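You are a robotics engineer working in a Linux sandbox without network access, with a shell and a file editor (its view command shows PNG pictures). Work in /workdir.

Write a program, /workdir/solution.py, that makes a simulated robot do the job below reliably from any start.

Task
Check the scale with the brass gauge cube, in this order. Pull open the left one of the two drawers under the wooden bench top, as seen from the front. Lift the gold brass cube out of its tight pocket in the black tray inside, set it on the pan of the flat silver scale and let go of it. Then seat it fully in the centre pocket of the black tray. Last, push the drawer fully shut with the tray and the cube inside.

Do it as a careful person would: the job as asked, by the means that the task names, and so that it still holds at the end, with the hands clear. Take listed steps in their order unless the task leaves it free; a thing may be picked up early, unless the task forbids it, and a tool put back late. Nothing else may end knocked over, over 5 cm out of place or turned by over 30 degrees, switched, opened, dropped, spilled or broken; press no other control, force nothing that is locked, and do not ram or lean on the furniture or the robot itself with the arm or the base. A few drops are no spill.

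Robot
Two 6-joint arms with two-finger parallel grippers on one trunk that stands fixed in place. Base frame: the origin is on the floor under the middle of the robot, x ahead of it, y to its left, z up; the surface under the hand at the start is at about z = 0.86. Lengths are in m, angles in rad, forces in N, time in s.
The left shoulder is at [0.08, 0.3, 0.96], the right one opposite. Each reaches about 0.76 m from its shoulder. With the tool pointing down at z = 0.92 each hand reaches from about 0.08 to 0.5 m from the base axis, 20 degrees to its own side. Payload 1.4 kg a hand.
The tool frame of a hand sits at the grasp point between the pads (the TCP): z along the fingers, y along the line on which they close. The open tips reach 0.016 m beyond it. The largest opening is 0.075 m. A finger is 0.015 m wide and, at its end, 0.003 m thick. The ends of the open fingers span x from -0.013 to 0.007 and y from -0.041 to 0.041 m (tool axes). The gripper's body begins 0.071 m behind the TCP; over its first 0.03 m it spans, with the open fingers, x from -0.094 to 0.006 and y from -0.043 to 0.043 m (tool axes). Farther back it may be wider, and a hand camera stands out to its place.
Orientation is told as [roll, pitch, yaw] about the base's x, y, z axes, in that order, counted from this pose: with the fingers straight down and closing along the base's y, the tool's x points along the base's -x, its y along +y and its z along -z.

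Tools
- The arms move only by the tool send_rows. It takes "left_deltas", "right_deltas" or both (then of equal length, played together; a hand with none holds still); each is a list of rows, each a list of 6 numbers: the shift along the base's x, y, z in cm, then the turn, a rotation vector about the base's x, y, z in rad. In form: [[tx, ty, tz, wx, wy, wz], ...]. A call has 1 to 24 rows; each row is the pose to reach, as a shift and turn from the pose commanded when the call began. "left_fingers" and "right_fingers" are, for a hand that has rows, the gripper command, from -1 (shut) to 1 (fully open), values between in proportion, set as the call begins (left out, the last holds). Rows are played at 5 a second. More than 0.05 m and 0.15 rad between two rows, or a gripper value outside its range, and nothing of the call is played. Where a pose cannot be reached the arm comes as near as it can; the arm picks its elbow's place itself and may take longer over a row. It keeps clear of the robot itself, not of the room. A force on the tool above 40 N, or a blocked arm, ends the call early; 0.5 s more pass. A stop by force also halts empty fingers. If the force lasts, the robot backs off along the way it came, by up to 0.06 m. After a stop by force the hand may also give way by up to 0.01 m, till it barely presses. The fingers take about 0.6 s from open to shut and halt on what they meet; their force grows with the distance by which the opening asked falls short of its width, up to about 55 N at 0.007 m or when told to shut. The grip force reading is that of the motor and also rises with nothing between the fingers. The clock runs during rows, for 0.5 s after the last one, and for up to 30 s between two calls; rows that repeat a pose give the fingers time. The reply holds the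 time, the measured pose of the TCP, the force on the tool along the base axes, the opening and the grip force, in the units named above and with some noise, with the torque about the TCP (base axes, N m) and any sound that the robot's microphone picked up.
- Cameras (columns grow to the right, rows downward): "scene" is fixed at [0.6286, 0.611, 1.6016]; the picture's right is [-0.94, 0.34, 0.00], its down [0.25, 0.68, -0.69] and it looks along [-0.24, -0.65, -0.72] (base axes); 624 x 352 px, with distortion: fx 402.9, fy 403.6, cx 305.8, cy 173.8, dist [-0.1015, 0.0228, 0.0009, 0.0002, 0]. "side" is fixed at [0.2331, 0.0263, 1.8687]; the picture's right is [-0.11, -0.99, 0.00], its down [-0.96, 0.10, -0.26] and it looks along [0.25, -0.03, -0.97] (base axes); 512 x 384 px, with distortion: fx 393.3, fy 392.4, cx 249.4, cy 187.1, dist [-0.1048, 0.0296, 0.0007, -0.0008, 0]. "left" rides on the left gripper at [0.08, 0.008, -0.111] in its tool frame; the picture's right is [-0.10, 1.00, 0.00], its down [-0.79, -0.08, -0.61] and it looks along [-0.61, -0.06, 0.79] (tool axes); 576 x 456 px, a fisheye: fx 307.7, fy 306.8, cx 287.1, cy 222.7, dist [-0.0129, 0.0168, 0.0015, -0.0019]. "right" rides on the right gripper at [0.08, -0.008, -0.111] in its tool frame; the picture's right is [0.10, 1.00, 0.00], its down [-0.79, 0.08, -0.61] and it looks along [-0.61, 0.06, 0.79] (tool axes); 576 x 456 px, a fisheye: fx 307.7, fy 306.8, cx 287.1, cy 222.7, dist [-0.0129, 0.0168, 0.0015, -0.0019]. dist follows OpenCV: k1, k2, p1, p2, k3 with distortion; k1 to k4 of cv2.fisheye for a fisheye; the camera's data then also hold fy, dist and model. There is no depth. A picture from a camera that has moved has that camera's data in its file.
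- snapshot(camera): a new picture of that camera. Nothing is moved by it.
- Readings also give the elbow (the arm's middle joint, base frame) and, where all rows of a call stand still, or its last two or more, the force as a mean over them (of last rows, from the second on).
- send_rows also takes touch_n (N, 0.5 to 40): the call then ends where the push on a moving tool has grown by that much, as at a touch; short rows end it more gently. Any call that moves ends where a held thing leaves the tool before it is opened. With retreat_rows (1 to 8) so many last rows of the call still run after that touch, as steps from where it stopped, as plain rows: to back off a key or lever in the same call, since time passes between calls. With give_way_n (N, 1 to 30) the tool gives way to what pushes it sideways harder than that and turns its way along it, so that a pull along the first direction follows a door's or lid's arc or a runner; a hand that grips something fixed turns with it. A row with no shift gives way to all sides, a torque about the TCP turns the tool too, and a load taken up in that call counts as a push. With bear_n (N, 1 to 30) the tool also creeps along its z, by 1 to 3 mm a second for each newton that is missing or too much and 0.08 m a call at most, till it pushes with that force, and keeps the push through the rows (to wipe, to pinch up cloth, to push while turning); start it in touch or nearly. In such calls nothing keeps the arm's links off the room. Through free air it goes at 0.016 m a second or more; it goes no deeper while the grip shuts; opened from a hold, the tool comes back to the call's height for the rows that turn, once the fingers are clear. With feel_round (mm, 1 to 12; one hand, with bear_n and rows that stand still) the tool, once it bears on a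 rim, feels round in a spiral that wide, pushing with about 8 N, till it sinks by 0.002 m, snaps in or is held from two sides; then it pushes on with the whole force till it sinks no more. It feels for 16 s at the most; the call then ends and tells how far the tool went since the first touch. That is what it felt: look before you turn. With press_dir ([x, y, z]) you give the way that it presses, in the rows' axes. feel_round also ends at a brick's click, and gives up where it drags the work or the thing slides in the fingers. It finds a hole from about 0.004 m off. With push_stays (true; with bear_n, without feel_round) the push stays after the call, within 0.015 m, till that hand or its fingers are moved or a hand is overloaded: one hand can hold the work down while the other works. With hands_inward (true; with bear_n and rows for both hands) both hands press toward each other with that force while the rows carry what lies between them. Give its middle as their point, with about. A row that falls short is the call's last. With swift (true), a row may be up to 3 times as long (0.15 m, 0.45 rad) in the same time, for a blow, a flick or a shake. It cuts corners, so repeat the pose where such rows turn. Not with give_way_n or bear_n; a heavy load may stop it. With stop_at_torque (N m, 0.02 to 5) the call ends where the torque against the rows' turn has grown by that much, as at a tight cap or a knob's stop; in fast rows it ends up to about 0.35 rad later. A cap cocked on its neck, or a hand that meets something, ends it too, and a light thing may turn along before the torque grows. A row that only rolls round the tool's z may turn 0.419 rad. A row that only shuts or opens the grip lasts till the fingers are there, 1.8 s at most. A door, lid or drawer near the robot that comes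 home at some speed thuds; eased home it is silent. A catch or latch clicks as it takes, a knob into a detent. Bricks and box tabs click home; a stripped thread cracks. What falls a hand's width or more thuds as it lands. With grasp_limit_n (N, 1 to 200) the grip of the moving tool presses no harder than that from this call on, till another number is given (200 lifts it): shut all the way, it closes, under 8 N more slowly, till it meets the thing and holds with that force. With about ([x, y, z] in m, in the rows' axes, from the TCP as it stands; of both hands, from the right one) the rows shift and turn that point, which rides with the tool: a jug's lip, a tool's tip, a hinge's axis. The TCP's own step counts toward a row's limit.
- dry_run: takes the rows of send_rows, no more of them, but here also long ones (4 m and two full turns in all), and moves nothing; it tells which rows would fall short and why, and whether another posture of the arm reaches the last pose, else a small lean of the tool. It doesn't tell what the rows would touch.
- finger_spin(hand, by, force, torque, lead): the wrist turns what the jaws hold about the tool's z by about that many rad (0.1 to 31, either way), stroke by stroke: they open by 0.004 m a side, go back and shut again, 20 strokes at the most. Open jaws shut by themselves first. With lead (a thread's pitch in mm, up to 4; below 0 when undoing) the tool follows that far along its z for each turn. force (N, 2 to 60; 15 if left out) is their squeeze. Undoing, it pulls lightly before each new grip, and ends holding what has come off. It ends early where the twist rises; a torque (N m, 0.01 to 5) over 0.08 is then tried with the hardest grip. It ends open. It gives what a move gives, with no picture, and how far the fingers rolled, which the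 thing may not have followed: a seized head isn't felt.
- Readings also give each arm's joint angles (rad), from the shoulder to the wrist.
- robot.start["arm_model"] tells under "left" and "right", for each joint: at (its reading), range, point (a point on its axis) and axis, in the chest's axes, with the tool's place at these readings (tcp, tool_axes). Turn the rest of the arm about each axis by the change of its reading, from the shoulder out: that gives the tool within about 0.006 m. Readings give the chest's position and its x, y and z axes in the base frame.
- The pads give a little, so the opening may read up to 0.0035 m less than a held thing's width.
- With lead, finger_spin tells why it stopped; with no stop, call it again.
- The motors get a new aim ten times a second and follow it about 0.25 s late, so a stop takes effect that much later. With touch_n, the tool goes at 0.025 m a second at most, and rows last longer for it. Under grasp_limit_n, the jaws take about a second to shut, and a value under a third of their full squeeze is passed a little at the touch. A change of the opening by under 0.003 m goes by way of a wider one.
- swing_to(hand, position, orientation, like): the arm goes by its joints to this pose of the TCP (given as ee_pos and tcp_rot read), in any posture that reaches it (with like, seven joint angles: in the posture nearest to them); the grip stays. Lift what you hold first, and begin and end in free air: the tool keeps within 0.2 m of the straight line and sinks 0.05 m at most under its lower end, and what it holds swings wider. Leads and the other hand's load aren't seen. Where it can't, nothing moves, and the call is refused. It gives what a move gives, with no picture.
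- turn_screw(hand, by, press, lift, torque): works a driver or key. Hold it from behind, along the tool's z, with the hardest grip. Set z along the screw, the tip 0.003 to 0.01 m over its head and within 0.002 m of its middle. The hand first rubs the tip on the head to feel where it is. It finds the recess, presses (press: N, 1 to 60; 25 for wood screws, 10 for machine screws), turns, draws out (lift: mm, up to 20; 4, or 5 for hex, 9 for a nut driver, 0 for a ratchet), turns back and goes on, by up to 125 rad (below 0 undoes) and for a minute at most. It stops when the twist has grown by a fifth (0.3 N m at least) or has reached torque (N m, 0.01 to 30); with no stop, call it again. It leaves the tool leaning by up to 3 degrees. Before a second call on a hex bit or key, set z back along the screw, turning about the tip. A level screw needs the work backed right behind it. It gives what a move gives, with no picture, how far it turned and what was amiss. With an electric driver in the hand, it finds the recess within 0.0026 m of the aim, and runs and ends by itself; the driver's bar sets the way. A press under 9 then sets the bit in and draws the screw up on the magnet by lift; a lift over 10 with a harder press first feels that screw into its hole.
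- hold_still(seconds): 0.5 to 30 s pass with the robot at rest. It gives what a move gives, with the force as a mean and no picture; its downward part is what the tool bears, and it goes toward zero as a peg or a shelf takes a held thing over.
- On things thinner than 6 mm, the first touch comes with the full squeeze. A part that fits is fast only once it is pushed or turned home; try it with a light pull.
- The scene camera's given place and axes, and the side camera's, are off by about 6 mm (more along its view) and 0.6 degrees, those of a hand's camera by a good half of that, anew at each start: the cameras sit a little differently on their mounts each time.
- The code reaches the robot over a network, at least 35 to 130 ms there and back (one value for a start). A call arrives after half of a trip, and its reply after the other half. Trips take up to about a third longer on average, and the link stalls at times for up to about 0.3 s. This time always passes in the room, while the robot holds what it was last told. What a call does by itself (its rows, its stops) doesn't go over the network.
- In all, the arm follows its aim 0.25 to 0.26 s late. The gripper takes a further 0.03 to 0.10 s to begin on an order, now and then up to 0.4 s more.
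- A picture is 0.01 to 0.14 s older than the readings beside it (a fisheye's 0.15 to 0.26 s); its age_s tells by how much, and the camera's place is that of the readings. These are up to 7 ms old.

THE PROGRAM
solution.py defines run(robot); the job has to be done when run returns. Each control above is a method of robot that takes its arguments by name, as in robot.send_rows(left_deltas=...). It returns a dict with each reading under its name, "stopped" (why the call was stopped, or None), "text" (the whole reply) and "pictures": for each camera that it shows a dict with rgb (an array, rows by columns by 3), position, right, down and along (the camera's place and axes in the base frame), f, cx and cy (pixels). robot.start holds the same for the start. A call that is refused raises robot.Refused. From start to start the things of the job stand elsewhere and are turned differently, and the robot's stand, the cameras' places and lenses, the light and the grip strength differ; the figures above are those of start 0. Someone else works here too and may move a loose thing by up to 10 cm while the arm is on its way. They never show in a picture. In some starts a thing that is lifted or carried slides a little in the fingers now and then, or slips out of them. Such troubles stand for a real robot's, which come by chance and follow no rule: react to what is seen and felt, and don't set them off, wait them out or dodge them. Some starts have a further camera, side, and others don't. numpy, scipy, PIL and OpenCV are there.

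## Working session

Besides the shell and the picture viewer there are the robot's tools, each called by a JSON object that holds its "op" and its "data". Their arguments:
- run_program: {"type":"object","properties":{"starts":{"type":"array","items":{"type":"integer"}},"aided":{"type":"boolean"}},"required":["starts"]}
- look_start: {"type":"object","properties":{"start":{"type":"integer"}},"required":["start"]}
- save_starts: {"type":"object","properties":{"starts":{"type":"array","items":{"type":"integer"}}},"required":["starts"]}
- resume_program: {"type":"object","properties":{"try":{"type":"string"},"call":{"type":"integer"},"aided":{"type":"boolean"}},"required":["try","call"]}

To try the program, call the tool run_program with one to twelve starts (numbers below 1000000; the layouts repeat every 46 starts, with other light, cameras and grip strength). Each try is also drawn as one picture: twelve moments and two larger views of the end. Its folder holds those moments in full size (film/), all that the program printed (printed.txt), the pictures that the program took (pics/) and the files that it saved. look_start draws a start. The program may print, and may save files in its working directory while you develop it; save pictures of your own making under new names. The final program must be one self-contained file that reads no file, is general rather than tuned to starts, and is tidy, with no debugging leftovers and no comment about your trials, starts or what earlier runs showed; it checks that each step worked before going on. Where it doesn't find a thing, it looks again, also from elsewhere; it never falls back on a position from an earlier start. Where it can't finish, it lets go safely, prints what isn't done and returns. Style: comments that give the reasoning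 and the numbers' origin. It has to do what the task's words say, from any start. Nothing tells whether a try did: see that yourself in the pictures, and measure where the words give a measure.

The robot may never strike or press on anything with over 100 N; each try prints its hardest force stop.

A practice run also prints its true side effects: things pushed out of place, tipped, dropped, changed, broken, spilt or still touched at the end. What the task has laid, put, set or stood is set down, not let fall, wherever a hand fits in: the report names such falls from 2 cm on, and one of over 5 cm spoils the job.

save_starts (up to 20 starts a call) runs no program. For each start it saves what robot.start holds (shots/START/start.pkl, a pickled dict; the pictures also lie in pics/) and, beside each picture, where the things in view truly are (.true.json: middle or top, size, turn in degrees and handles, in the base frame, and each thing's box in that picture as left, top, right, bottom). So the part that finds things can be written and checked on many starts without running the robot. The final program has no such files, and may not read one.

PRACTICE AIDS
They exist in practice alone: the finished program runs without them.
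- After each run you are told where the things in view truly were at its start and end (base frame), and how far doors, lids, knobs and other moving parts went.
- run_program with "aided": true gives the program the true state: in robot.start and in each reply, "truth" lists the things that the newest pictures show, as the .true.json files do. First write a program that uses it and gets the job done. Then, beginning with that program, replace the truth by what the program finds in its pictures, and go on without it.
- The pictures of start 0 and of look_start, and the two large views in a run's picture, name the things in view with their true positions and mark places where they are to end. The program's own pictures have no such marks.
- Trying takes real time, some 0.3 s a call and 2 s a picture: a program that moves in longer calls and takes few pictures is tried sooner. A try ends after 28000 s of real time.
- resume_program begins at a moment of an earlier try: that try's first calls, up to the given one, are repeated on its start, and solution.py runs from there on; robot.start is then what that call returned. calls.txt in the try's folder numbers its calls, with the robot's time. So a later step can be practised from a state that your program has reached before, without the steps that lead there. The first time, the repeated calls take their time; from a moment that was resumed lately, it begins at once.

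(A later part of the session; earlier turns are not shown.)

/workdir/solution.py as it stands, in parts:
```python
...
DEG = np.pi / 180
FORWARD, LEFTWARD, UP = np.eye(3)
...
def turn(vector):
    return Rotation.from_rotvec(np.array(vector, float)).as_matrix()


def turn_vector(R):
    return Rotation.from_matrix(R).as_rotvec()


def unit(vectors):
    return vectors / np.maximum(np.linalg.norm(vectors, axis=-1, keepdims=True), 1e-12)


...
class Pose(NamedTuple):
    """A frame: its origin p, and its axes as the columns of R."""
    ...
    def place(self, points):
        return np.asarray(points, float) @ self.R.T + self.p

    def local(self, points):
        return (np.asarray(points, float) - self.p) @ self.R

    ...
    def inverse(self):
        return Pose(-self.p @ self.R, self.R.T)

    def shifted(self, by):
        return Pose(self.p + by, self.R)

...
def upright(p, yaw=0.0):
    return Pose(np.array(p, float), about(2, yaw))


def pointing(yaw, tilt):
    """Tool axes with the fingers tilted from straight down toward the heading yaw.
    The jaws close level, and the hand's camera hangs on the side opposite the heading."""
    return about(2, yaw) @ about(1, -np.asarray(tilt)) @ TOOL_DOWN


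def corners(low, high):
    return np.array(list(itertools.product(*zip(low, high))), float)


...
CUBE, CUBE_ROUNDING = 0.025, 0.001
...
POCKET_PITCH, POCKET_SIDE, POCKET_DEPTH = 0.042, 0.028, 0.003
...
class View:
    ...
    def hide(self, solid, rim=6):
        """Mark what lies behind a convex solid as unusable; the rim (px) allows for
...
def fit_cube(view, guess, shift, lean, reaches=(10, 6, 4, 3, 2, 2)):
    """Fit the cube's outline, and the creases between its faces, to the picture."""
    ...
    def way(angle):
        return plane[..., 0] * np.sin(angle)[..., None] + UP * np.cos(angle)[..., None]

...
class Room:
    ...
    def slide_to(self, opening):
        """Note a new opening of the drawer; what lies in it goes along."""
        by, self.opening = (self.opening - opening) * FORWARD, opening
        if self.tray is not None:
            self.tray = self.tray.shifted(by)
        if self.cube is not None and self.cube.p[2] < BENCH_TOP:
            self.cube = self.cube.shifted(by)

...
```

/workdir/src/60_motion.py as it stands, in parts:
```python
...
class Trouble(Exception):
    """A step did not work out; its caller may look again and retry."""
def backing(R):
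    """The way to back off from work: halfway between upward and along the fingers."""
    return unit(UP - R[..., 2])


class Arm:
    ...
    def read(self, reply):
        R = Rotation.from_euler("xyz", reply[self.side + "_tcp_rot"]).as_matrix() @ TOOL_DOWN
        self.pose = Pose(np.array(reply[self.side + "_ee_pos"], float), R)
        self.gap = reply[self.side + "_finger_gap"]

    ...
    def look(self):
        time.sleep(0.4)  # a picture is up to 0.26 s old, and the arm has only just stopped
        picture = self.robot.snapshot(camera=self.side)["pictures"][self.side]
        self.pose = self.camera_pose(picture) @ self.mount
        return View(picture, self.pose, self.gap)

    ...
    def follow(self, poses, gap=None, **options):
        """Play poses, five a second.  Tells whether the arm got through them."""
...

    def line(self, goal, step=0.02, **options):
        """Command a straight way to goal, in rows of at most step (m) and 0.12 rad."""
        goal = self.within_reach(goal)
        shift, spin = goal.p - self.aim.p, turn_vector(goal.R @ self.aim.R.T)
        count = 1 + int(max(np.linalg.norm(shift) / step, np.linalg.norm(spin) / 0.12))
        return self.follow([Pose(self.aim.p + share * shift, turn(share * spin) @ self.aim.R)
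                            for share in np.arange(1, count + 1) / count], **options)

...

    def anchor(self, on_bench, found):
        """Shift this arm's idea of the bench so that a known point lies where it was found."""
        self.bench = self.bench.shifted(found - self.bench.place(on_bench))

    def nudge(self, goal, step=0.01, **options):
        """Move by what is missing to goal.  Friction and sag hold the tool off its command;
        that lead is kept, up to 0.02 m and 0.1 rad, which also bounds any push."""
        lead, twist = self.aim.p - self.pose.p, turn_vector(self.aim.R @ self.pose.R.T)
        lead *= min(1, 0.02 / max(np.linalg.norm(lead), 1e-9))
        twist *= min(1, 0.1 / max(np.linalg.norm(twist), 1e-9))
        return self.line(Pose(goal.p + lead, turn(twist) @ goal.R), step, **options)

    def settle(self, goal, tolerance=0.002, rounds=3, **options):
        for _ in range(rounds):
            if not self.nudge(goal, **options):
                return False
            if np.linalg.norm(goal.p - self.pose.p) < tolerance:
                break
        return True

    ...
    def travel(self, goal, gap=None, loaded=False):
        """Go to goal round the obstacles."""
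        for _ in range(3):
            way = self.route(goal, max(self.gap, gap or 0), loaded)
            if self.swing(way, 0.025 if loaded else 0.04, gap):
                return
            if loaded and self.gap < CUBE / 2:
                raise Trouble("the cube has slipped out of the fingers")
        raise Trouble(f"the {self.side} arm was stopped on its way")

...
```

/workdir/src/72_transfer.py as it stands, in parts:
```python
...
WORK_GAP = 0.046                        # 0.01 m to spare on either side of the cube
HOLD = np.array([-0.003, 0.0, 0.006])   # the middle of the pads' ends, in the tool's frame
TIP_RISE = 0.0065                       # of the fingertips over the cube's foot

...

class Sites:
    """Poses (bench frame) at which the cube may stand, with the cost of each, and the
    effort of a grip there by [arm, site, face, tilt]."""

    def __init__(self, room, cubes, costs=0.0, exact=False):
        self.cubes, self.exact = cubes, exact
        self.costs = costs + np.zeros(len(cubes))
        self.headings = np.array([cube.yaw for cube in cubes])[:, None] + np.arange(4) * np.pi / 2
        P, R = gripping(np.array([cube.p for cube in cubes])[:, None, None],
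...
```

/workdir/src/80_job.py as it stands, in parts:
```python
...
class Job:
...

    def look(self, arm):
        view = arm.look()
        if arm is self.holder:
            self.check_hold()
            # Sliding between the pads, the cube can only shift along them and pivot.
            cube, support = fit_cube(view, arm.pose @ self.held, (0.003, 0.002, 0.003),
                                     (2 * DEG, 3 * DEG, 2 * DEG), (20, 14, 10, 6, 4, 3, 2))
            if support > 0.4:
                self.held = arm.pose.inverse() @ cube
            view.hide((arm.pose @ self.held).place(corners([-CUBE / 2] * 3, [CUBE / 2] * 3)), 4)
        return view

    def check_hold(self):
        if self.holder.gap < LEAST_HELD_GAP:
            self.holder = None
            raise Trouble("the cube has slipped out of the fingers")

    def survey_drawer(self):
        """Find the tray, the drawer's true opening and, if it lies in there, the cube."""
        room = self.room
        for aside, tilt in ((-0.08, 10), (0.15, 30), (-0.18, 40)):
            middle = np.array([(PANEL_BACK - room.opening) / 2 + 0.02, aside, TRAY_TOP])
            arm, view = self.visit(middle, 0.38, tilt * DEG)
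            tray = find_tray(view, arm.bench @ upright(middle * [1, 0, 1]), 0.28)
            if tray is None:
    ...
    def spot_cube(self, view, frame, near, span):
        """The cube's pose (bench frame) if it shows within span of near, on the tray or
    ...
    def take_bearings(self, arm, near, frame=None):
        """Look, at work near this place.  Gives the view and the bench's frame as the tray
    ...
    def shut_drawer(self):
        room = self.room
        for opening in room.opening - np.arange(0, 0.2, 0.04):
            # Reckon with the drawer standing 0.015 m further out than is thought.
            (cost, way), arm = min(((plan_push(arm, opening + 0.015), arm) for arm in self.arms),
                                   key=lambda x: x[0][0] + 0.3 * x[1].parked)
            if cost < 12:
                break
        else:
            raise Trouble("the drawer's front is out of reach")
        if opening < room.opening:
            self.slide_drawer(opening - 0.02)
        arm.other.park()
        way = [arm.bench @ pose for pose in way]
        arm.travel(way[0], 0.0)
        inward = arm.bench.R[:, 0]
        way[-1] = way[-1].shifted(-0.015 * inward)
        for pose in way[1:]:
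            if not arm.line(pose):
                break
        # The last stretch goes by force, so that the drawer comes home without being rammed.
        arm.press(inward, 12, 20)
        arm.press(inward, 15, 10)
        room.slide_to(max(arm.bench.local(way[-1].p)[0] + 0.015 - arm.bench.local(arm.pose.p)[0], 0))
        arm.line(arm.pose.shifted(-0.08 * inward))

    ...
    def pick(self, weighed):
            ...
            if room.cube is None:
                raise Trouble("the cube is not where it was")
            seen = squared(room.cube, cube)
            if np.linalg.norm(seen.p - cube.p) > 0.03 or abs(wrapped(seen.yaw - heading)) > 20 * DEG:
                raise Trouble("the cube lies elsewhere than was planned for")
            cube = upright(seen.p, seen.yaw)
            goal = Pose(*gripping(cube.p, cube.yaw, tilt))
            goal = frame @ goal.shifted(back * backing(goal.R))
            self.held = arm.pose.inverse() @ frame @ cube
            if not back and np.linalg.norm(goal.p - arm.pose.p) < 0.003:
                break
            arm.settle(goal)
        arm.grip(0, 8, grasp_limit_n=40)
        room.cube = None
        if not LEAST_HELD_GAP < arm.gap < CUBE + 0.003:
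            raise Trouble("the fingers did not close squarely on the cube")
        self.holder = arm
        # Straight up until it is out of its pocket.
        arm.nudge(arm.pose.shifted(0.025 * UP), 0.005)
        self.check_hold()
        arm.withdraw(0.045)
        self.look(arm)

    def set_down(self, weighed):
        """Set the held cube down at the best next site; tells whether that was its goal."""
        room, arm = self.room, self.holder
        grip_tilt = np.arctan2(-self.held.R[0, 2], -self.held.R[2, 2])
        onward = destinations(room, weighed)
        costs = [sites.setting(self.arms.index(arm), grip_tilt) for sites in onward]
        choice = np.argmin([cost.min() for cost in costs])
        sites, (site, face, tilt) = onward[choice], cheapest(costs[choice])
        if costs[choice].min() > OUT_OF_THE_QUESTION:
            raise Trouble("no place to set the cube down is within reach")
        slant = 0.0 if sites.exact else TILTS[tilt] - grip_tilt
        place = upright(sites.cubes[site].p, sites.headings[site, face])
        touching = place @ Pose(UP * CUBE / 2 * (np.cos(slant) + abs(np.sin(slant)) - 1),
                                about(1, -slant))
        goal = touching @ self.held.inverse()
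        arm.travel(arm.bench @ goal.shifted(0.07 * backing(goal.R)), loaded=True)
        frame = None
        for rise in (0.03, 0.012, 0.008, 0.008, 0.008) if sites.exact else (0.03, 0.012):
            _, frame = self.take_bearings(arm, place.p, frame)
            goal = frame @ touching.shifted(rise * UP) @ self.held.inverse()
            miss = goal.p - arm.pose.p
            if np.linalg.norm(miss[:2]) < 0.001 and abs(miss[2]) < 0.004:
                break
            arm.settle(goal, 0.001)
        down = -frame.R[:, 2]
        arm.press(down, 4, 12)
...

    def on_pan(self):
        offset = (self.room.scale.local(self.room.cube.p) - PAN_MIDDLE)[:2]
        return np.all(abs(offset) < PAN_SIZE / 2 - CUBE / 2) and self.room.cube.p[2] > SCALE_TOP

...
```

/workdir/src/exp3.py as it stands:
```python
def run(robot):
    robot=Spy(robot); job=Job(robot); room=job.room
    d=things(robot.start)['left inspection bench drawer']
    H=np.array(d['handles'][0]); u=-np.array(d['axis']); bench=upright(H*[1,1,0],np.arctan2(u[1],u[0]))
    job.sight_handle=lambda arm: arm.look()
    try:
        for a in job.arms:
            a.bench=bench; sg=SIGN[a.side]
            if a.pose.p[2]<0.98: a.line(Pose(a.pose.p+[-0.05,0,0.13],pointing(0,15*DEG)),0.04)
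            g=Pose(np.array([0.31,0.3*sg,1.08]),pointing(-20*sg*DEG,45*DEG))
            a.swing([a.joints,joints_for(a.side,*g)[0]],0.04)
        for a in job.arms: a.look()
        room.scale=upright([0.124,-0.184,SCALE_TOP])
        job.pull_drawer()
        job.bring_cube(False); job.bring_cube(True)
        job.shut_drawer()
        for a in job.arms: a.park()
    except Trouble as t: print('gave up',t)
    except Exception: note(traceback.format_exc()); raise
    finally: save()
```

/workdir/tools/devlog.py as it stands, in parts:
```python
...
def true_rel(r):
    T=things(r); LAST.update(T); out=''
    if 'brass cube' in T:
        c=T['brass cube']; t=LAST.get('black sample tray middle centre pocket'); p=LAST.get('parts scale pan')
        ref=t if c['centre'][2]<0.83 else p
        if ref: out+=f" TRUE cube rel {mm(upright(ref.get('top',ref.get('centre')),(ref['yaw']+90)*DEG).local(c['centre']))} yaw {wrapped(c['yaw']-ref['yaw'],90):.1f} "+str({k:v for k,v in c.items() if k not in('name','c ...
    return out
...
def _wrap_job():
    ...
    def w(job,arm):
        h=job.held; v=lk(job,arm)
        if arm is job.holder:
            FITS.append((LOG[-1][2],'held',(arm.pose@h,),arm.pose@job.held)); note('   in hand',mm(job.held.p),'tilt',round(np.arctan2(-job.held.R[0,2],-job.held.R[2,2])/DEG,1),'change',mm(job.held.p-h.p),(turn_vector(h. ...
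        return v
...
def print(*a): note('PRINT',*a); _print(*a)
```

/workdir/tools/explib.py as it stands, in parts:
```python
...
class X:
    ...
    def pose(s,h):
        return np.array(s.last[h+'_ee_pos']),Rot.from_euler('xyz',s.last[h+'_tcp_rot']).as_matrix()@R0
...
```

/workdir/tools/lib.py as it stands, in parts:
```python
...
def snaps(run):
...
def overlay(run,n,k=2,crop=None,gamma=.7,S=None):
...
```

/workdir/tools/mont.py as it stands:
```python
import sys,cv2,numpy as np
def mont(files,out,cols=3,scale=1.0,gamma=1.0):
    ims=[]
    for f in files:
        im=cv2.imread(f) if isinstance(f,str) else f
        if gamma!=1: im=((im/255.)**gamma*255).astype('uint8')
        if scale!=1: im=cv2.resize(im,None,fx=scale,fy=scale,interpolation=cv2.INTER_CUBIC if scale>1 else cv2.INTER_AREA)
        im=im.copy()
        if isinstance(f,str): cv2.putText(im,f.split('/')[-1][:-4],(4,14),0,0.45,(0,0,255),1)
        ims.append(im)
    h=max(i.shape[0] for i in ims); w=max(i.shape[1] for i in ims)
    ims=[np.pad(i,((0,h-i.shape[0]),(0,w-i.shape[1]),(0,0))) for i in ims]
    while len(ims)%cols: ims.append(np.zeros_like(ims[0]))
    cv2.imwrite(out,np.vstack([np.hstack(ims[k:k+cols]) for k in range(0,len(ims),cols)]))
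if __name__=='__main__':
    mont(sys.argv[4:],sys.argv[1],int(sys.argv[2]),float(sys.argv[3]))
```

View /tmp/m.png

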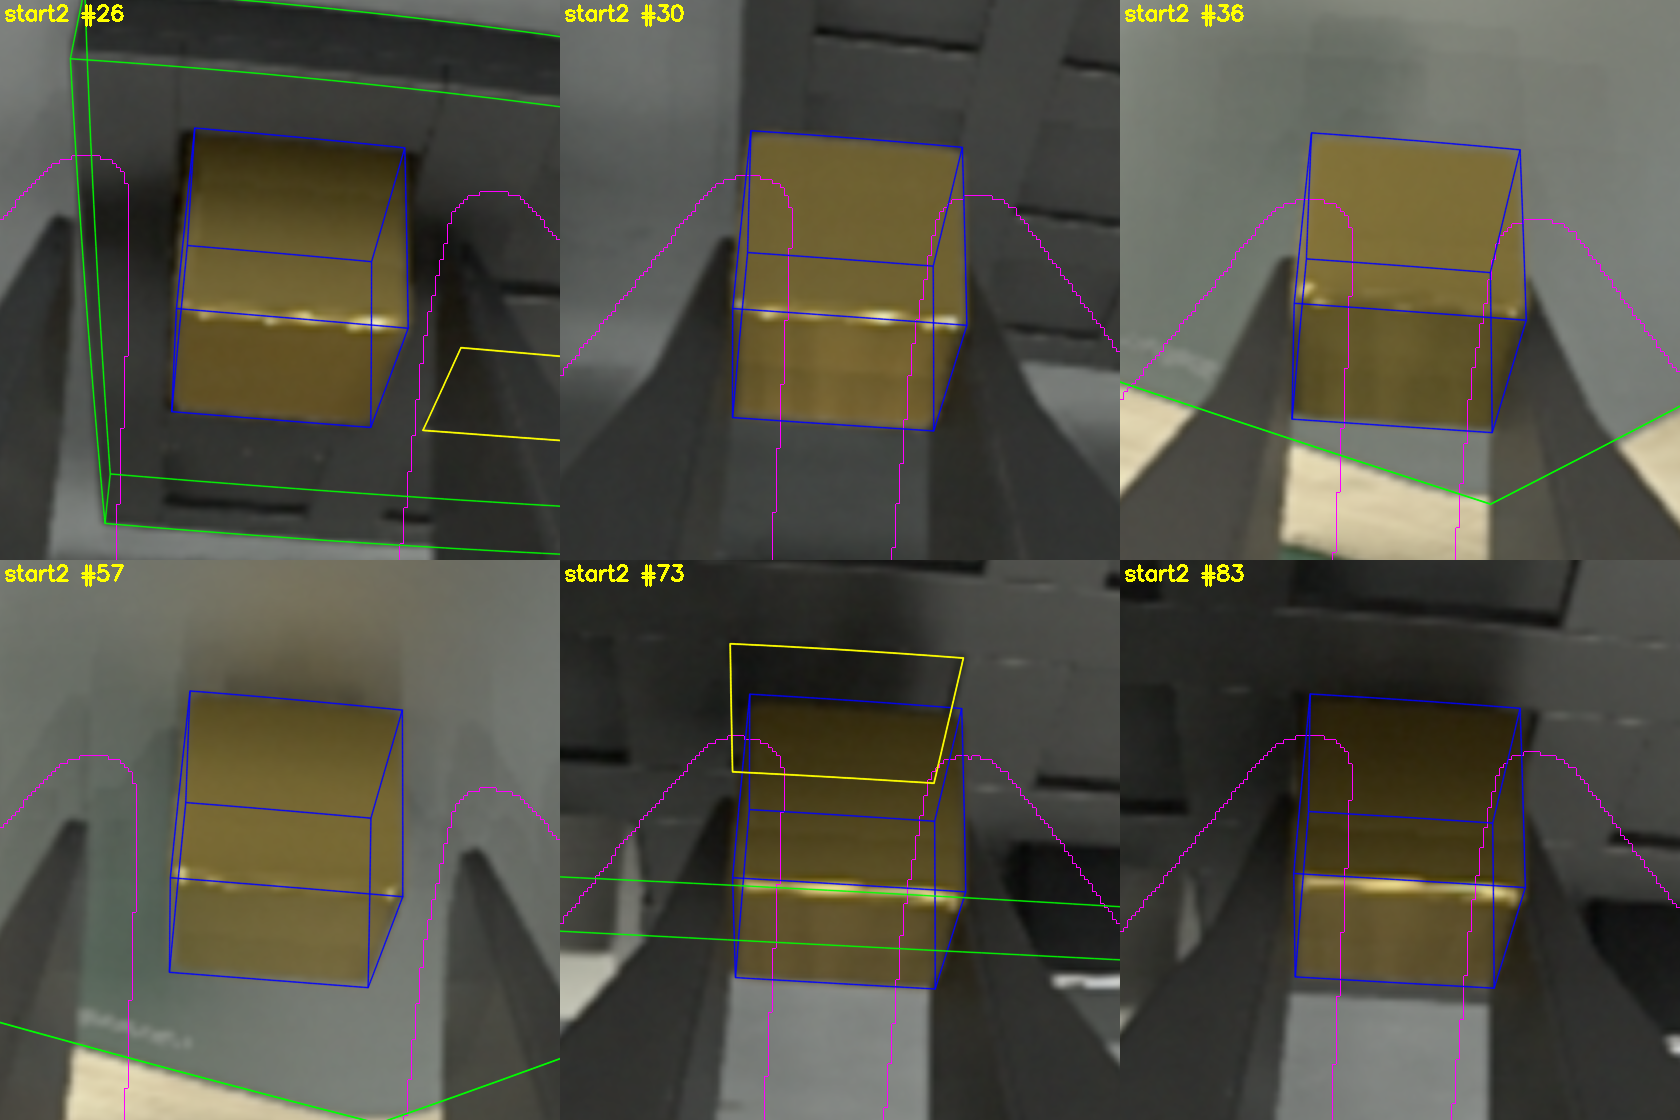

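```bash
cd /workdir && python3 - <<'E'
s=open('src/80_job.py').read()
a=s.index("    def look(self, arm):"); b=s.index("    def check_hold")
s=s[:a]+'''    def look(self, arm):
        view = arm.look()
        if arm is self.holder:
            self.check_hold()
            self.follow_slip(view)
            view.hide((arm.pose @ self.held).place(corners([-CUBE / 2] * 3, [CUBE / 2] * 3)), 4)
        return view

    def follow_slip(self, view):
        """Note where the cube now sits in the fingers.  Its dark lower edge makes its range
        and its pivot between the pads uncertain, so only a marked change of these counts."""
        was = self.holder.pose @ self.held
        cube, support = fit_cube(view, was, (0.004, 0.002, 0.004), (DEG, 4 * DEG, DEG),
                                 (20, 14, 10, 6, 4, 3, 2))
        if support < 0.4:
            return
        sight = unit(cube.p - view.eye)
        nearer = (was.p - cube.p) @ sight
        middle = cube.p + sight * nearer * (abs(nearer) < 0.007)
        pivoted = np.linalg.norm(turn_vector(was.R.T @ cube.R)) > 6 * DEG
        if pivoted or np.linalg.norm(middle - was.p) > 0.0007:
            self.held = self.holder.pose.inverse() @ Pose(middle, cube.R if pivoted else was.R)

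'''+s[b:]
s=s.replace('''            self.held = arm.pose.inverse() @ frame @ cube
            if not back and np.linalg.norm(goal.p - arm.pose.p) < 0.003:
                break
            arm.settle(goal)
''','''            if not back and np.linalg.norm(goal.p - arm.pose.p) < 0.004:
                break
            arm.settle(goal, 0.003)
''')
s=s.replace('''        self.holder = arm
''','''        # Closing has squared the cube with the pads; its pivot between them is as it stood.
        held = arm.pose.inverse() @ frame @ cube
        self.holder, self.held = arm, Pose(held.p, pointing(0, grip_tilt(held)).T)
        self.look(arm)
''')
s=s.replace('''        arm.withdraw(0.045)
        self.look(arm)
''','''        arm.withdraw(0.045)
''')
s=s.replace('''        grip_tilt = np.arctan2(-self.held.R[0, 2], -self.held.R[2, 2])
''','')
s=s.replace("self.arms.index(arm), grip_tilt)","self.arms.index(arm), grip_tilt(self.held))").replace("TILTS[tilt] - grip_tilt\n","TILTS[tilt] - grip_tilt(self.held)\n")
a=s.index("        frame = None\n        for rise in"); b=s.index("    def on_pan")
s=s[:a]+'''        frame = self.steer(touching, (0.03,), None)
        if sites.exact:
            frame = self.seat(place, frame)
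        else:
            frame = self.steer(touching, (0.012,), frame)
            arm.press(-frame.R[:, 2], 4)
        self.check_hold()
        arm.grip(WORK_GAP, 6)
        self.holder = None
        arm.withdraw(0.08)
        view, frame = self.take_bearings(arm, place.p, frame)
        room.cube = self.spot_cube(view, frame, place.p, 0.12)
        return choice == 0

    def steer(self, target, rises, frame):
        """Bring the held cube over target (bench frame) by eye, down through these heights."""
        arm = self.holder
        for rise in rises:
            _, frame = self.take_bearings(arm, target.p, frame)
            arm.hover(frame @ target.shifted(rise * UP) @ self.held.inverse())
        return frame

    def seat(self, place, frame):
        """Lower the held cube into the pocket, which leaves it 0.0015 m of play all round.
        It first touches the rim short of the pocket: that gives the cube's true range,
        and a height against which the 0.003 m drop into the pocket shows."""
        arm = self.holder
        for attempt, ahead in enumerate((-0.01, 0, 0, -0.002, 0.002, 0, -0.003, 0.003)):
            target = place @ upright((ahead, 0, POCKET_DEPTH))
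            frame = self.steer(target, (0.008, 0.004) if attempt else (0.01,), frame)
            arm.press(-frame.R[:, 2], 3)
            view, frame = self.take_bearings(arm, place.p, frame)
            cube = arm.pose @ self.held
            sunk = -(frame @ target).local(cube.p)[2]
            if attempt == 0:
                sight = unit(cube.p - view.eye)
                self.held = arm.pose.inverse() @ cube.shifted(sight * sunk / (sight @ frame.R[:, 2]))
            elif sunk > 0.6 * POCKET_DEPTH:
                break
            arm.lift(0.008)
        return frame

'''+s[b:]
a=s.index("        for pose in way[1:]:\n            if not arm.line"); b=s.index("        room.slide_to(max(")
s=s[:a]+'''        arm.line(*way[1:])
        # The last stretch goes by force, so that the drawer comes home without being rammed.
        arm.press(inward, 15)
'''+s[b:]
s=s.replace("arm.line(arm.pose.shifted(-0.08 * inward))","arm.line(arm.pose.shifted(-0.1 * inward))")
open('src/80_job.py','w').write(s)

s=open('src/72_transfer.py').read()
s=s.replace("TIP_RISE = 0.0065 ","TIP_RISE = 0.008  ")
s=s.replace('''class Sites:''','''def grip_tilt(held):
    """The fingers' tilt at which a cube with this pose in the tool's frame is upright."""
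    return np.arctan2(-held.R[0, 2], -held.R[2, 2])


class Sites:''')
open('src/72_transfer.py','w').write(s)

s=open('src/60_motion.py').read()
a=s.index("    def line("); b=s.index("    def anchor")
s=s[:a]+'''    def line(self, *goals, step=0.02, **options):
        """Command straight ways through goals, in rows of at most step (m) and 0.12 rad."""
        poses = [self.aim]
        for goal in map(self.within_reach, goals):
            start = poses[-1]
            shift, spin = goal.p - start.p, turn_vector(goal.R @ start.R.T)
            count = 1 + int(max(np.linalg.norm(shift) / step, np.linalg.norm(spin) / 0.12))
            poses += [Pose(start.p + share * shift, turn(share * spin) @ start.R)
                      for share in np.arange(1, count + 1) / count]
        return self.follow(poses[1:], **options)

    def grip(self, gap, rows=4, **options):
        self.follow([self.aim] * rows, gap, **options)

    def press(self, way, force):
        """Creep along way until the tool bears on something with this force and stands still."""
        for _ in range(8):
            before = self.pose.p
            self.follow([self.aim] * 6, bear_n=force, press_dir=way.tolist())
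            self.aim = self.pose
            if (self.pose.p - before) @ way < 0.0015:
                return
        raise Trouble(f"the {self.side} hand met nothing where it pressed")

    def lift(self, by):
        """Rise by at least so much; the first centimetre of command may only undo friction."""
        goal = self.pose.shifted((by + 0.002) * UP)
        for _ in range(5):
            self.nudge(Pose(np.r_[goal.p[:2], max(goal.p[2], self.pose.p[2] + 0.005)], goal.R), 0.005)
            if self.pose.p[2] > goal.p[2] - 0.002:
                break

    def withdraw(self, by):
        self.nudge(self.pose.shifted(by * backing(self.pose.R)))

    def hover(self, goal):
        """Come to rest exactly over goal.  The height is left as it comes after the first
        move, since each reversal of the heavy joints also throws the tool sideways."""
        self.nudge(goal, 0.007)
        for _ in range(3):
            if np.linalg.norm((goal.p - self.pose.p)[:2]) < 0.0006:
                break
            self.nudge(Pose(np.r_[goal.p[:2], self.pose.p[2]], self.pose.R))

'''+s[b:]
s=s.replace("goal.R), step, **options)","goal.R), step=step, **options)")
s=s.replace('''        """Go to goal round the obstacles."""
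''','''        """Go to goal round the obstacles."""
        if np.linalg.norm(self.aim.p - self.pose.p) > 0.02:
            self.aim = self.pose  # pressing has moved the command by an untold amount
''')
open('src/60_motion.py','w').write(s)
s=open('src/exp3.py').read().replace("pointing(0,15*DEG)),0.04)","pointing(0,15*DEG)),step=0.04)")
open('src/exp3.py','w').write(s)
s=open('tools/devlog.py').read()
s=s.replace("'UNSEEN' if h is job.held else ''","''").replace("if arm is job.holder:\n            FITS","if arm is job.holder and h is not job.held:\n            FITS")
s=s.replace('''+str({k:v for k,v in c.items() if k not in('name','centre','yaw','size','box','top')} or '')''','''+f"tilt {c.get('tilt')}"''')
open('tools/devlog.py','w').write(s)
E
cat > build.sh <<'E'
cd /workdir; cat src/[0-9][0-9]_*.py tools/devlog.py src/${1:-exp3}.py > solution.py; python3 -c "import solution"
E
sh build.sh
```

```text
(no output)
```

{"op": "run_program", "data": {"starts": [2,3,5,11], "aided": true}}

```text
start 2: the program ran to its end; ended at 280 s after 176 calls; force stops 0; side effects: none; picture: runs/012_start2/film.png
truly, at the start (base frame, m): left inspection bench drawer middle [0.78, -0.308, 0.737], slid to 0.0 (shut 0.0, open 0.445); parts scale pan top [0.614, -0.402, 0.878], turned -135.0 degrees; parts scale tare button middle [0.501, -0.367, 0.879], slid to -0.0 (shut 0.0, open 0.002); parts scale middle [0.601, -0.389, 0.869], turned -135.0 degrees; hand brush middle [0.247, -0.644, 0.899], turned -132.0 degrees
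truly, at the end (base frame, m): left inspection bench drawer middle [0.78, -0.308, 0.737], slid to -0.0 (shut 0.0, open 0.445); parts scale pan top [0.614, -0.402, 0.878], turned -135.0 degrees; hand brush middle [0.247, -0.644, 0.899], turned -132.0 degrees; parts scale tare button middle [0.501, -0.367, 0.879], slid to -0.0 (shut 0.0, open 0.002); parts scale middle [0.601, -0.389, 0.869], turned -135.0 degrees
truly, parts that move: left inspection bench drawer slides from 0 (shut) to 445 (open) mm: 0 at the start, 0 to 379.8 on the way, -0 at the end; parts scale tare button slides from 0 (shut) to 2 (open) mm: -0 at the start, -0 to -0 on the way, -0 at the end; press ram slides from 0 (shut) to 38 (open) mm: -0 at the start, -0 to -0 on the way, -0 at the end; press lever turns from 0 (shut) to 90 (open) degrees: -0 at the start, -0 to -0 on the way, -0 at the end
Trying again: the cube has slipped out of the fingers.

start 3: the program ran to its end; ended at 29 s after 16 calls; force stops 1, the hardest at 40 N; side effects: none; picture: runs/012_start3/film.png
truly, at the start (base frame, m): left inspection bench drawer middle [0.819, -0.016, 0.737], slid to 0.0 (shut 0.0, open 0.445); parts scale pan top [0.768, -0.2, 0.878], turned -90.0 degrees; blue cube tray middle [0.74, 0.05, 0.865], turned -90.0 degrees
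truly, at the end (base frame, m): left inspection bench drawer middle [0.819, -0.016, 0.737], slid to -0.0 (shut 0.0, open 0.445); parts scale pan top [0.768, -0.2, 0.878], turned -90.0 degrees; blue cube tray middle [0.74, 0.05, 0.865], turned -90.0 degrees; parts scale middle [0.75, -0.2, 0.869], turned -90.0 degrees; parts scale tare button middle [0.664, -0.255, 0.879], slid to -0.0 (shut 0.0, open 0.002)
truly, parts that move: left inspection bench drawer slides from 0 (shut) to 445 (open) mm: 0 at the start, 0 to 0 on the way, -0 at the end; parts scale tare button slides from 0 (shut) to 2 (open) mm: -0 at the start, -0 to -0 on the way, -0 at the end
gave up the fingers missed the handle

start 5: the program ran to its end; ended at 389 s after 242 calls; force stops 0; side effects: none; picture: runs/012_start5/film.png
truly, at the start (base frame, m): left inspection bench drawer middle [0.869, 0.034, 0.737], slid to 0.0 (shut 0.0, open 0.445); parts scale pan top [0.818, -0.15, 0.878], turned -90.0 degrees; parts scale tare button middle [0.714, -0.205, 0.879], slid to -0.0 (shut 0.0, open 0.002)
truly, at the end (base frame, m): left inspection bench drawer middle [0.486, 0.034, 0.737], slid to 0.384 (shut 0.0, open 0.445); brass cube middle [0.779, -0.186, 0.89], turned -1.0 degrees; parts scale pan top [0.818, -0.15, 0.878], turned -90.0 degrees; black sample tray middle centre pocket top [0.509, -0.113, 0.715], turned -93.0 degrees; parts scale tare button middle [0.714, -0.205, 0.879], slid to -0.0 (shut 0.0, open 0.002); parts scale middle [0.8, -0.15, 0.869], turned -90.0 degrees; plastic cube middle [0.554, -0.073, 0.727], turned -93.0 degrees; black sample tray middle [0.509, -0.113, 0.712], turned -93.0 degrees; steel cube middle [0.47, -0.068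, 0.727], turned -93.0 degrees; blue cube tray middle [0.79, 0.1, 0.865], turned -90.0 degrees; press ram middle [1.04, -0.02, 1.07], slid to -0.0 (shut 0.0, open 0.038)
truly, parts that move: left inspection bench drawer slides from 0 (shut) to 445 (open) mm: 0 at the start, 0 to 384 on the way, 384 at the end; parts scale tare button slides from 0 (shut) to 2 (open) mm: -0 at the start, -0 to -0 on the way, -0 at the end; press ram slides from 0 (shut) to 38 (open) mm: -0 at the start, -0 to -0 on the way, -0 at the end; press lever turns from 0 (shut) to 90 (open) degrees: -0 at the start, -0 to -0 on the way, -0 at the end
Trying again: the cube is not where it was.
Trying again: the cube lies elsewhere than was planned for.
Trying again: no grip on the cube is within reach.
Trying again: the cube lies elsewhere than was planned for.
Trying again: the cube is not where it was.
Trying again: the cube lies elsewhere than was planned for.
Trying again: the cube is not where it was.
Trying again: no grip on the cube is within reach.
Trying again: the cube is not where it was.
Trying again: the cube is not where it was.
Trying again: no grip on the cube is within reach.
Trying again: no grip on the cube is within reach.
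Trying again: no grip on the cube is within reach.
Trying again: the cube is not where it was.
Trying again: the cube is not where it was.
Trying again: no grip on the cube is within reach.
gave up the cube did not get there

start 11: the program ran to its end; ended at 911 s after 725 calls; force stops 0; side effects: none; picture: runs/012_start11/film.png
truly, at the start (base frame, m): left inspection bench drawer middle [0.819, 0.184, 0.737], slid to 0.0 (shut 0.0, open 0.445); parts scale pan top [0.768, 0.0, 0.878], turned -90.0 degrees; hand brush middle [0.68, -0.43, 0.899], turned -87.0 degrees; parts scale tare button middle [0.664, -0.055, 0.879], slid to -0.0 (shut 0.0, open 0.002)
truly, at the end (base frame, m): left inspection bench drawer middle [0.451, 0.184, 0.737], slid to 0.3687 (shut 0.0, open 0.445); brass cube middle [0.531, 0.026, 0.73], turned -88.0 degrees; parts scale pan top [0.768, 0.0, 0.878], turned -90.0 degrees; black sample tray middle centre pocket top [0.535, 0.038, 0.715], turned -89.0 degrees; steel cube middle [0.492, 0.079, 0.727], turned -89.0 degrees; black sample tray middle [0.535, 0.038, 0.712], turned -89.0 degrees; plastic cube middle [0.576, 0.08, 0.727], turned -89.0 degrees; parts scale tare button middle [0.664, -0.055, 0.879], slid to -0.0 (shut 0.0, open 0.002); parts scale middle [0.75, 0.0, 0.869], turned -90.0 degrees; blue cube tray middle [0.74, 0.25, 0.865], turned -90.0 degrees
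truly, parts that move: left inspection bench drawer slides from 0 (shut) to 445 (open) mm: 0 at the start, 0 to 370.1 on the way, 368.7 at the end; parts scale tare button slides from 0 (shut) to 2 (open) mm: -0 at the start, -0 to -0 on the way, -0 at the end; press ram slides from 0 (shut) to 38 (open) mm: -0 at the start, -0 to -0 on the way, -0 at the end; press lever turns from 0 (shut) to 90 (open) degrees: -0 at the start, -0 to -0 on the way, -0 at the end
Trying again: the fingers missed the drawer's rim.
Trying again: no grip on the cube is within reach.
Trying again: no grip on the cube is within reach.
Trying again: no grip on the cube is within reach.
Trying again: no grip on the cube is within reach.
Trying again: no grip on the cube is within reach.
Trying again: no grip on the cube is within reach.
Trying again: no grip on the cube is within reach.
Trying again: the cube is not where it was.
Trying again: the cube does not show in the drawer or on the bench.
Trying again: the cube is not where it was.
Trying again: the cube is not where it was.
gave up the cube did not get there
```

```bash
cd /workdir && cat > tools/sh.py <<'E'
import sys,re
run=sys.argv[1]; a=int(sys.argv[2]); b=int(sys.argv[3]); brief=len(sys.argv)>4; n=0
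for l in open(f'/workdir/runs/{run}/log.txt'):
    m=re.match(r'#(\d+) ',l)
    if m: n=int(m.group(1))
    if not a<=n<=b: continue
    if brief and m and 'snap' not in l and not re.search(r'grip<|press<|\[\'|stop|force|leaves',l): continue
    l=re.sub(r' t=[\d.]+','',l); l=re.sub(r'\s+',' ',l).replace('[ ','[').replace(', ',' ').replace('take_bearings','tb').replace('nudge<','').replace('cube rel ','').replace('bearings drift','dr')
    if brief: l=re.sub(r' n=\d+ d=\[[^]]*\]','',l)
    print(l[:260])
E
python3 tools/sh.py 012_start2 25 165 b; python3 tools/sh.py 012_start3 6 20
```

```text
#26 snap right tb<pick TRUE [-42.4 -42.4 12. ] yaw 0.0 tilt 0 
 dr [0.3 -2.1 0.6] lean [1.7 0.4 0.8] 
 spot [-40.6 -41.9 11. ] yaw 0.4 lean [-0.1 0. ] 
#29 snap right tb<pick TRUE [-42.4 -42.4 12. ] yaw 0.0 tilt 0 
 dr [0.2 -0.7 0.3] lean [1.6 0.4 0.8] 
 spot [-40.4 -41.9 11.3] yaw 0.1 lean [0.1 0.1] 
#30 r grip<pick p=[0.4241 -0.2213 0.7395] F=[-3.3 -1.1 1.7] gap=0.0247/38.9 
#31 snap right pick TRUE [-41.7 -41.7 12. ] yaw 1.0 tilt 0 
 in hand [1.9 -1.8 14.6] tilt 24.2 change [0.8 1.3 0.4] [-0. -0. 0.] 
#35 snap right tb<steer<set_down TRUE [-47.4 -6.4 68. ] yaw 14.0 tilt 3 
 dr [5.6 -2.9 1.5] lean [-0.2 0.5 0.4] held [-45.6 -7.5 80.9] yaw 14.1 lean [-3.6 -1.2] 
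#40 snap right tb<steer<set_down TRUE [-23.3 0.7 15. ] yaw 15.0 tilt 2 
 dr [-1.1 -0.3 1.2] lean [-0. -0.1 0.3] held [-19.4 0.9 27.2] yaw 15.6 lean [-2.4 0.3] 
#43 r press<set_down p=[0.5999 -0.3894 0.9183] F=[2.7 0.0 2.1] gap=0.0245/35.8 
#44 r grip<set_down p=[0.6001 -0.3884 0.9182] F=[0.4 0.7 -1.5] gap=0.0463/0.0 
#46 snap right tb<set_down TRUE [-24. 0. 12.] yaw 15.0 tilt 0 
 dr [1.7 2.4 -1.4] lean [-0.3 0.3 0.5] 
 spot [-21.6 0.2 11.1] yaw 14.8 lean [-0. -0.2] 
#48 snap right tb<pick TRUE [-24. 0. 12.] yaw 15.0 tilt 0 
 dr [0.2 -1.3 2. ] lean [-0. 0.1 0.7] 
 spot [-21.7 0.5 11.8] yaw 15.1 lean [0.2 -0.1] 
#51 snap right tb<pick TRUE [-24. 0. 12.] yaw 15.0 tilt 0 
 dr [-1.4 -3. -0.5] lean [0. -0.1 0.3] 
 spot [-21.5 0.6 12.4] yaw 14.8 lean [0.1 -0. ] 
#53 snap right tb<pick TRUE [-24. 0. 12.] yaw 15.0 tilt 0 
 dr [-0.4 -0.7 0.4] lean [0.1 -0.4 0.2] 
 spot [-21.8 1.1 12.7] yaw 15.7 lean [0.1 0. ] 
#54 r grip<pick p=[0.599 -0.39 0.9035] F=[2.9 0.9 3.3] gap=0.0249/36.4 
#55 snap right pick TRUE [-24. 0. 12.] yaw 15.0 tilt 0 
#58 r travel<set_down p=[0.4975 -0.2376 0.9078] F=[-1.3 0.6 -0.4] gap=0.0/36.0 stopped in row 11 (right hand): the held thing left the tool; the commanded pose is now the measured one ['stopped in row 11 (right hand): the held thing left the tool; the commande
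PRINT Trying again: the cube has slipped out of the fingers. 
#60 snap right visit<survey_drawer<search_cube TRUE [-154.9 128. -6. ] yaw 35.0 tilt 180 
 spot None 
#62 snap right visit<survey_top<search_cube TRUE [-154.9 128. -6. ] yaw 35.0 tilt 180 
 spot [-155.3 131.8 -6.5] yaw 35.1 lean [0. -0.] 
#64 snap right tb<pick TRUE [-154.9 128. -6. ] yaw 35.0 tilt 180 
 dr [1.7 2.3 0.3] lean [1.3 0.1 0.3] 
 spot [-156. 130. -7.2] yaw 35.2 lean [-0.1 0.1] 
#66 snap right tb<pick TRUE [-154.9 128. -6. ] yaw 35.0 tilt 180 
 dr [-1.5 -3. 0.8] lean [1.4 0.1 0.1] 
 spot [-155.2 130.6 -7.9] yaw 35.3 lean [-0. 0.2] 
#68 snap right tb<pick TRUE [-154.9 128. -6. ] yaw 35.0 tilt 180 
 dr [-0.5 0.5 -0.7] lean [0.7 -0.6 -0.2] 
 spot [-154.8 129.7 -4.8] yaw 35.7 lean [0. 0.1] 
#69 r grip<pick p=[0.5978 -0.2053 0.8835] F=[-2.4 0.6 0.8] gap=0.0247/38.6 
#70 snap right pick TRUE [-154.1 127.3 -5. ] yaw 35.0 tilt 180 
#74 snap right tb<steer<set_down TRUE [1.4 -19.8 77. ] yaw 0.0 tilt 180 
 in hand [0.5 -1.6 12. ] tilt 26.6 change [0.7 -0.5 0.5] [-0. 0. -0.] 
 dr [-2.7 4. 4.5] lean [0.6 -1.1 0.1] held [1.2 -17.8 75.7] yaw 0.4 lean [0.4 1.1] 
#78 snap right tb<steer<seat TRUE [0.7 -2.1 43. ] yaw 0.0 tilt 178 
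 dr [-1.2 2.1 -0.2] lean [0.7 -1.2 0.3] held [1.2 -0.5 42.9] yaw -0.4 lean [0.3 0.6] 
#83 r press<seat<set_down p=[0.4746 -0.2267 0.7426] F=[-5.1 -0.1 3.5] gap=0.0247/37.4 
#84 r press<seat<set_down p=[0.4749 -0.2264 0.7424] F=[-4.2 -0.2 6.1] gap=0.0247/37.5 
#85 snap right tb<seat<set_down TRUE [-1.4 -9.9 16. ] yaw 0.0 tilt 177 
 dr [-0.2 -2.1 -0.4] lean [0.8 -1.2 0.2] held [-0.6 -7.5 15.5] yaw -0.2 lean [-0.2 0.2] 
#89 snap right tb<steer<seat TRUE [-1.4 -9.9 25. ] yaw 0.0 tilt 177 
 dr [0.7 0.2 1.4] lean [0.8 -1.2 0.2] held [-0.9 -7.9 24.5] yaw -0.1 lean [-0.1 0.2] 
#94 snap right tb<steer<seat TRUE [-1.4 -4.2 28. ] yaw 0.0 tilt 177 
 dr [-0.2 1.4 -0.5] lean [0.7 -1.2 0.3] held [-0.9 -2.2 27.7] yaw -0.1 lean [-0.1 -0.2] 
#97 r press<seat<set_down p=[0.4828 -0.2199 0.7426] F=[-4.3 -1.7 3.8] gap=0.0247/38.4 
#98 r press<seat<set_down p=[0.4831 -0.2199 0.7424] F=[-5.0 -1.2 5.3] gap=0.0247/37.6 
#99 snap right tb<seat<set_down TRUE [1.4 -0. 16. ] yaw 0.0 tilt 176 
 dr [-0.8 -0.1 -0.8] lean [0.8 -1.2 0.4] held [1.9 2. 15.3] yaw -0.3 lean [-0.5 -0.6] 
#104 snap right tb<steer<seat TRUE [2.1 0.7 29. ] yaw 0.0 tilt 176 
 dr [0.7 0.5 1.2] lean [0.8 -1.3 0.4] held [2.4 3. 28.5] yaw -0.2 lean [-0.7 -0.8] 
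#109 snap right tb<steer<seat TRUE [-0.7 -2.1 28. ] yaw 0.0 tilt 177 
 dr [-0.3 0.2 -0.4] lean [0.8 -1.3 0.4] held [-0.4 0.6 27.5] yaw 0.1 lean [-0.3 -0.3] 
#111 r press<seat<set_down p=[0.4815 -0.2188 0.7402] F=[-1.0 0.2 2.8] gap=0.0247/37.8 
#112 r press<seat<set_down p=[0.4817 -0.2188 0.7398] F=[-3.5 -1.8 4.9] gap=0.0247/37.1 
#113 snap right tb<seat<set_down TRUE [0. 0. 13.] yaw 0.0 tilt 176 
 dr [-0.4 -0.2 -0.9] lean [0.8 -1.2 0.4] held [0.2 1.7 12.8] yaw 0.0 lean [-0.6 -0.7] 
#114 r grip<set_down p=[0.4861 -0.2183 0.7404] F=[-1.8 -0.3 3.7] gap=0.0458/0.1 
#116 snap right tb<set_down TRUE [0. 0. 12.] yaw 1.0 tilt 180 
 dr [-0.4 -5.8 0.9] lean [2.2 0.7 0.1] 
 spot [-1.5 5.3 11.3] yaw 1.2 lean [-0.3 -0.1] 
#119 r grip<slide_drawer<make_room p=[0.3231 -0.0183 0.7956] F=[-1.4 -2.5 0.1] gap=0.0224/16.2 
#122 r grip<slide_drawer<make_room p=[0.3011 0.0038 0.7933] F=[3.5 -7.3 1.3] gap=0.075/2.4 
#125 snap right visit<survey_drawer<search_cube TRUE [0. 0. 12.] yaw 1.0 tilt 180 
 spot [0.1 0.2 12.3] yaw 5.0 lean [-0.2 -0.2] 
#127 snap right tb<pick TRUE [0. 0. 12.] yaw 1.0 tilt 180 
 dr [-0.9 -2.8 3.3] lean [1.3 -0.8 0.1] 
 spot [0.3 0.5 11.2] yaw -0.9 lean [-0.1 -0.3] 
#130 snap right tb<pick TRUE [0. 0. 12.] yaw 1.0 tilt 180 
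 dr [-0.2 -0.9 -0.2] lean [1. -0.7 -0. ] 
 spot [0.6 0.7 10.9] yaw 0.4 lean [0.1 -0.1] 
#132 snap right tb<pick TRUE [0. 0. 12.] yaw 1.0 tilt 180 
 dr [-0.6 0.3 -0.3] lean [0.9 -0.7 0.1] 
 spot [0.5 0.9 10.8] yaw 0.3 lean [0.1 -0.1] 
#133 r grip<pick p=[0.4808 -0.2222 0.7341] F=[0.9 0.0 0.6] gap=0.0248/37.2 
#134 snap right pick TRUE [0.7 -0.7 12. ] yaw 1.0 tilt 180 
 in hand [-4.9 -1.7 10.5] tilt -0.3 change [-0. -2.3 0.1] [0. -0. 0.] 
#138 snap right tb<steer<set_down TRUE [0.7 -4.9 74. ] yaw 0.0 tilt 179 
 dr [0.2 1.7 1.3] lean [0.7 -0.7 0.2] held [0.2 -3.7 71.5] yaw -0.7 lean [0.7 0.7] 
#143 snap right tb<steer<seat TRUE [0. 0. 51.] yaw 0.0 tilt 179 
 dr [0.2 -0.1 -0.7] lean [0.8 -0.6 0.3] held [-0.6 1.2 49.5] yaw -0.2 lean [-0.4 -0.6] 
#148 r press<seat<set_down p=[0.4727 -0.2268 0.7371] F=[-1.7 1.6 1.1] gap=0.0248/36.4 
#149 r press<seat<set_down p=[0.4728 -0.2266 0.7365] F=[-6.8 -1.8 3.7] gap=0.0248/36.6 
#150 snap right tb<seat<set_down TRUE [-0.7 -9.2 16. ] yaw 1.0 tilt 179 
 dr [0.5 -2.6 -0.9] lean [1. -0.7 -0. ] held [-1.3 -7.9 13.7] yaw 0.2 lean [-0.2 0.1] 
#155 snap right tb<steer<seat TRUE [-1.4 -9.9 27. ] yaw 1.0 tilt 179 
 dr [-0.1 0.2 1.5] lean [1. -0.7 -0. ] held [-0.9 -9.1 26.3] yaw 0.2 lean [-0.2 0.1] 
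#160 snap right tb<steer<seat TRUE [2.8 -0. 33. ] yaw 1.0 tilt 178 
 dr [-0.6 2. -0.6] lean [0.8 -0.8 0.3] held [3.1 1. 33.3] yaw 0.1 lean [-0.6 -0.9] 
#162 r press<seat<set_down p=[0.4798 -0.2179 0.7338] F=[-5.5 -1.8 3.2] gap=0.0248/37.0 
#163 r press<seat<set_down p=[0.48 -0.2179 0.7335] F=[-4.9 -1.5 4.8] gap=0.0248/36.7 
#164 snap right tb<seat<set_down TRUE [-0.7 0.7 13. ] yaw 0.0 tilt 179 
 dr [-0.2 -0. -1.2] lean [0.8 -1. 0.2] held [0. 1.2 12.4] yaw -0.1 lean [0.3 0.3] 
#165 r grip<set_down p=[0.4795 -0.2186 0.7351] F=[-3.3 -1.7 0.7] gap=0.0456/0.1 
#6 r travel<park<pull_drawer n=8 d=[-70. -140. 20.] p=[0.2411 -0.4392 1.0988] F=[-0.3 1.9 -1.1] gap=0.075/0.0 
#7 l travel<pull_drawer n=18 d=[219.2 -316. -315. ] p=[0.5307 -0.0147 0.7699] F=[-4.0 4.2 6.7] gap=0.0503/0.1 
#8 snap left <lambda><pull_drawer 
#9 l settle<pull_drawer n=6 d=[52.7 -1.9 -8. ] p=[0.5722 -0.0191 0.7645] F=[-13.2 6.4 6.9] gap=0.0497/0.7 
#10 l settle<pull_drawer n=2 d=[11.9 3.1 -3.4] p=[0.5731 -0.0182 0.7638] F=[-19.6 7.3 7.9] gap=0.0501/1.1 
#11 l settle<pull_drawer n=1 d=[8. 1.7 -1.2] p=[0.5743 -0.0177 0.7644] F=[-15.6 -3.2 -0.3] gap=0.0502/1.2 
#12 snap left <lambda><pull_drawer 
#13 l settle<pull_drawer n=5 d=[45.6 -0.8 -1.8] p=[0.5728 -0.0076 0.7615] F=[4.1 -3.1 -4.7] gap=0.0499/0.0 stopped in row 3 (left hand): the force on the tool passed its limit at 40 N (the readings are from after the stop); the commanded pose is now the measur
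#14 l grip<pull_drawer n=8 d=[0. 0. 0.] p=[0.573 -0.0143 0.7551] F=[-0.8 -0.1 -1.4] gap=0.0001/7.1 ['stops so far: 1 the hardest at 40 N'] 
#15 l grip<pull_drawer n=4 d=[0. 0. 0.] p=[0.5732 -0.0141 0.7555] F=[-1.1 0.8 -0.1] gap=0.035/0.1 ['stops so far: 1 the hardest at 40 N'] 
#16 l pull_drawer n=3 d=[-49.7 -5. 1.9] p=[0.524 -0.0182 0.7567] F=[4.1 -4.0 -7.7] gap=0.035/0.0 ['stops so far: 1 the hardest at 40 N'] 
PRINT gave up the fingers missed the handle 
```

```bash
cd /workdir && cat > /tmp/b.py <<'E'
exec(open('/workdir/tools/lib.py').read())
R='012_start2'; S=snaps(R); ims=[overlay(R,n,1,S=S) for n in (35,116)]
R='012_start3'; S=snaps(R); ims+=[overlay(R,n,1,S=S) for n in (12,)]
f=sorted(glob.glob('/workdir/runs/012_start3/film/*')); print(f)
ims+=[cv2.resize(cv2.imread(x),(576,456)) for x in f[-5:-2]]
mont(ims,'/tmp/m.png',3,1)
E
python3 /tmp/b.py
```

```text
['/workdir/runs/012_start3/film/00_0s.png', '/workdir/runs/012_start3/film/01_0s.png', '/workdir/runs/012_start3/film/02_5s.png', '/workdir/runs/012_start3/film/03_5s.png', '/workdir/runs/012_start3/film/04_15s.png', '/workdir/runs/012_start3/film/05_15s.png', '/workdir/runs/012_start3/film/06_20s.png', '/workdir/runs/012_start3/film/07_20s.png', '/workdir/runs/012_start3/film/08_27s.png', '/workdir/runs/012_start3/film/09_27s.png', '/workdir/runs/012_start3/film/10_29s.png', '/workdir/runs/012_start3/film/11_29s.png']
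```

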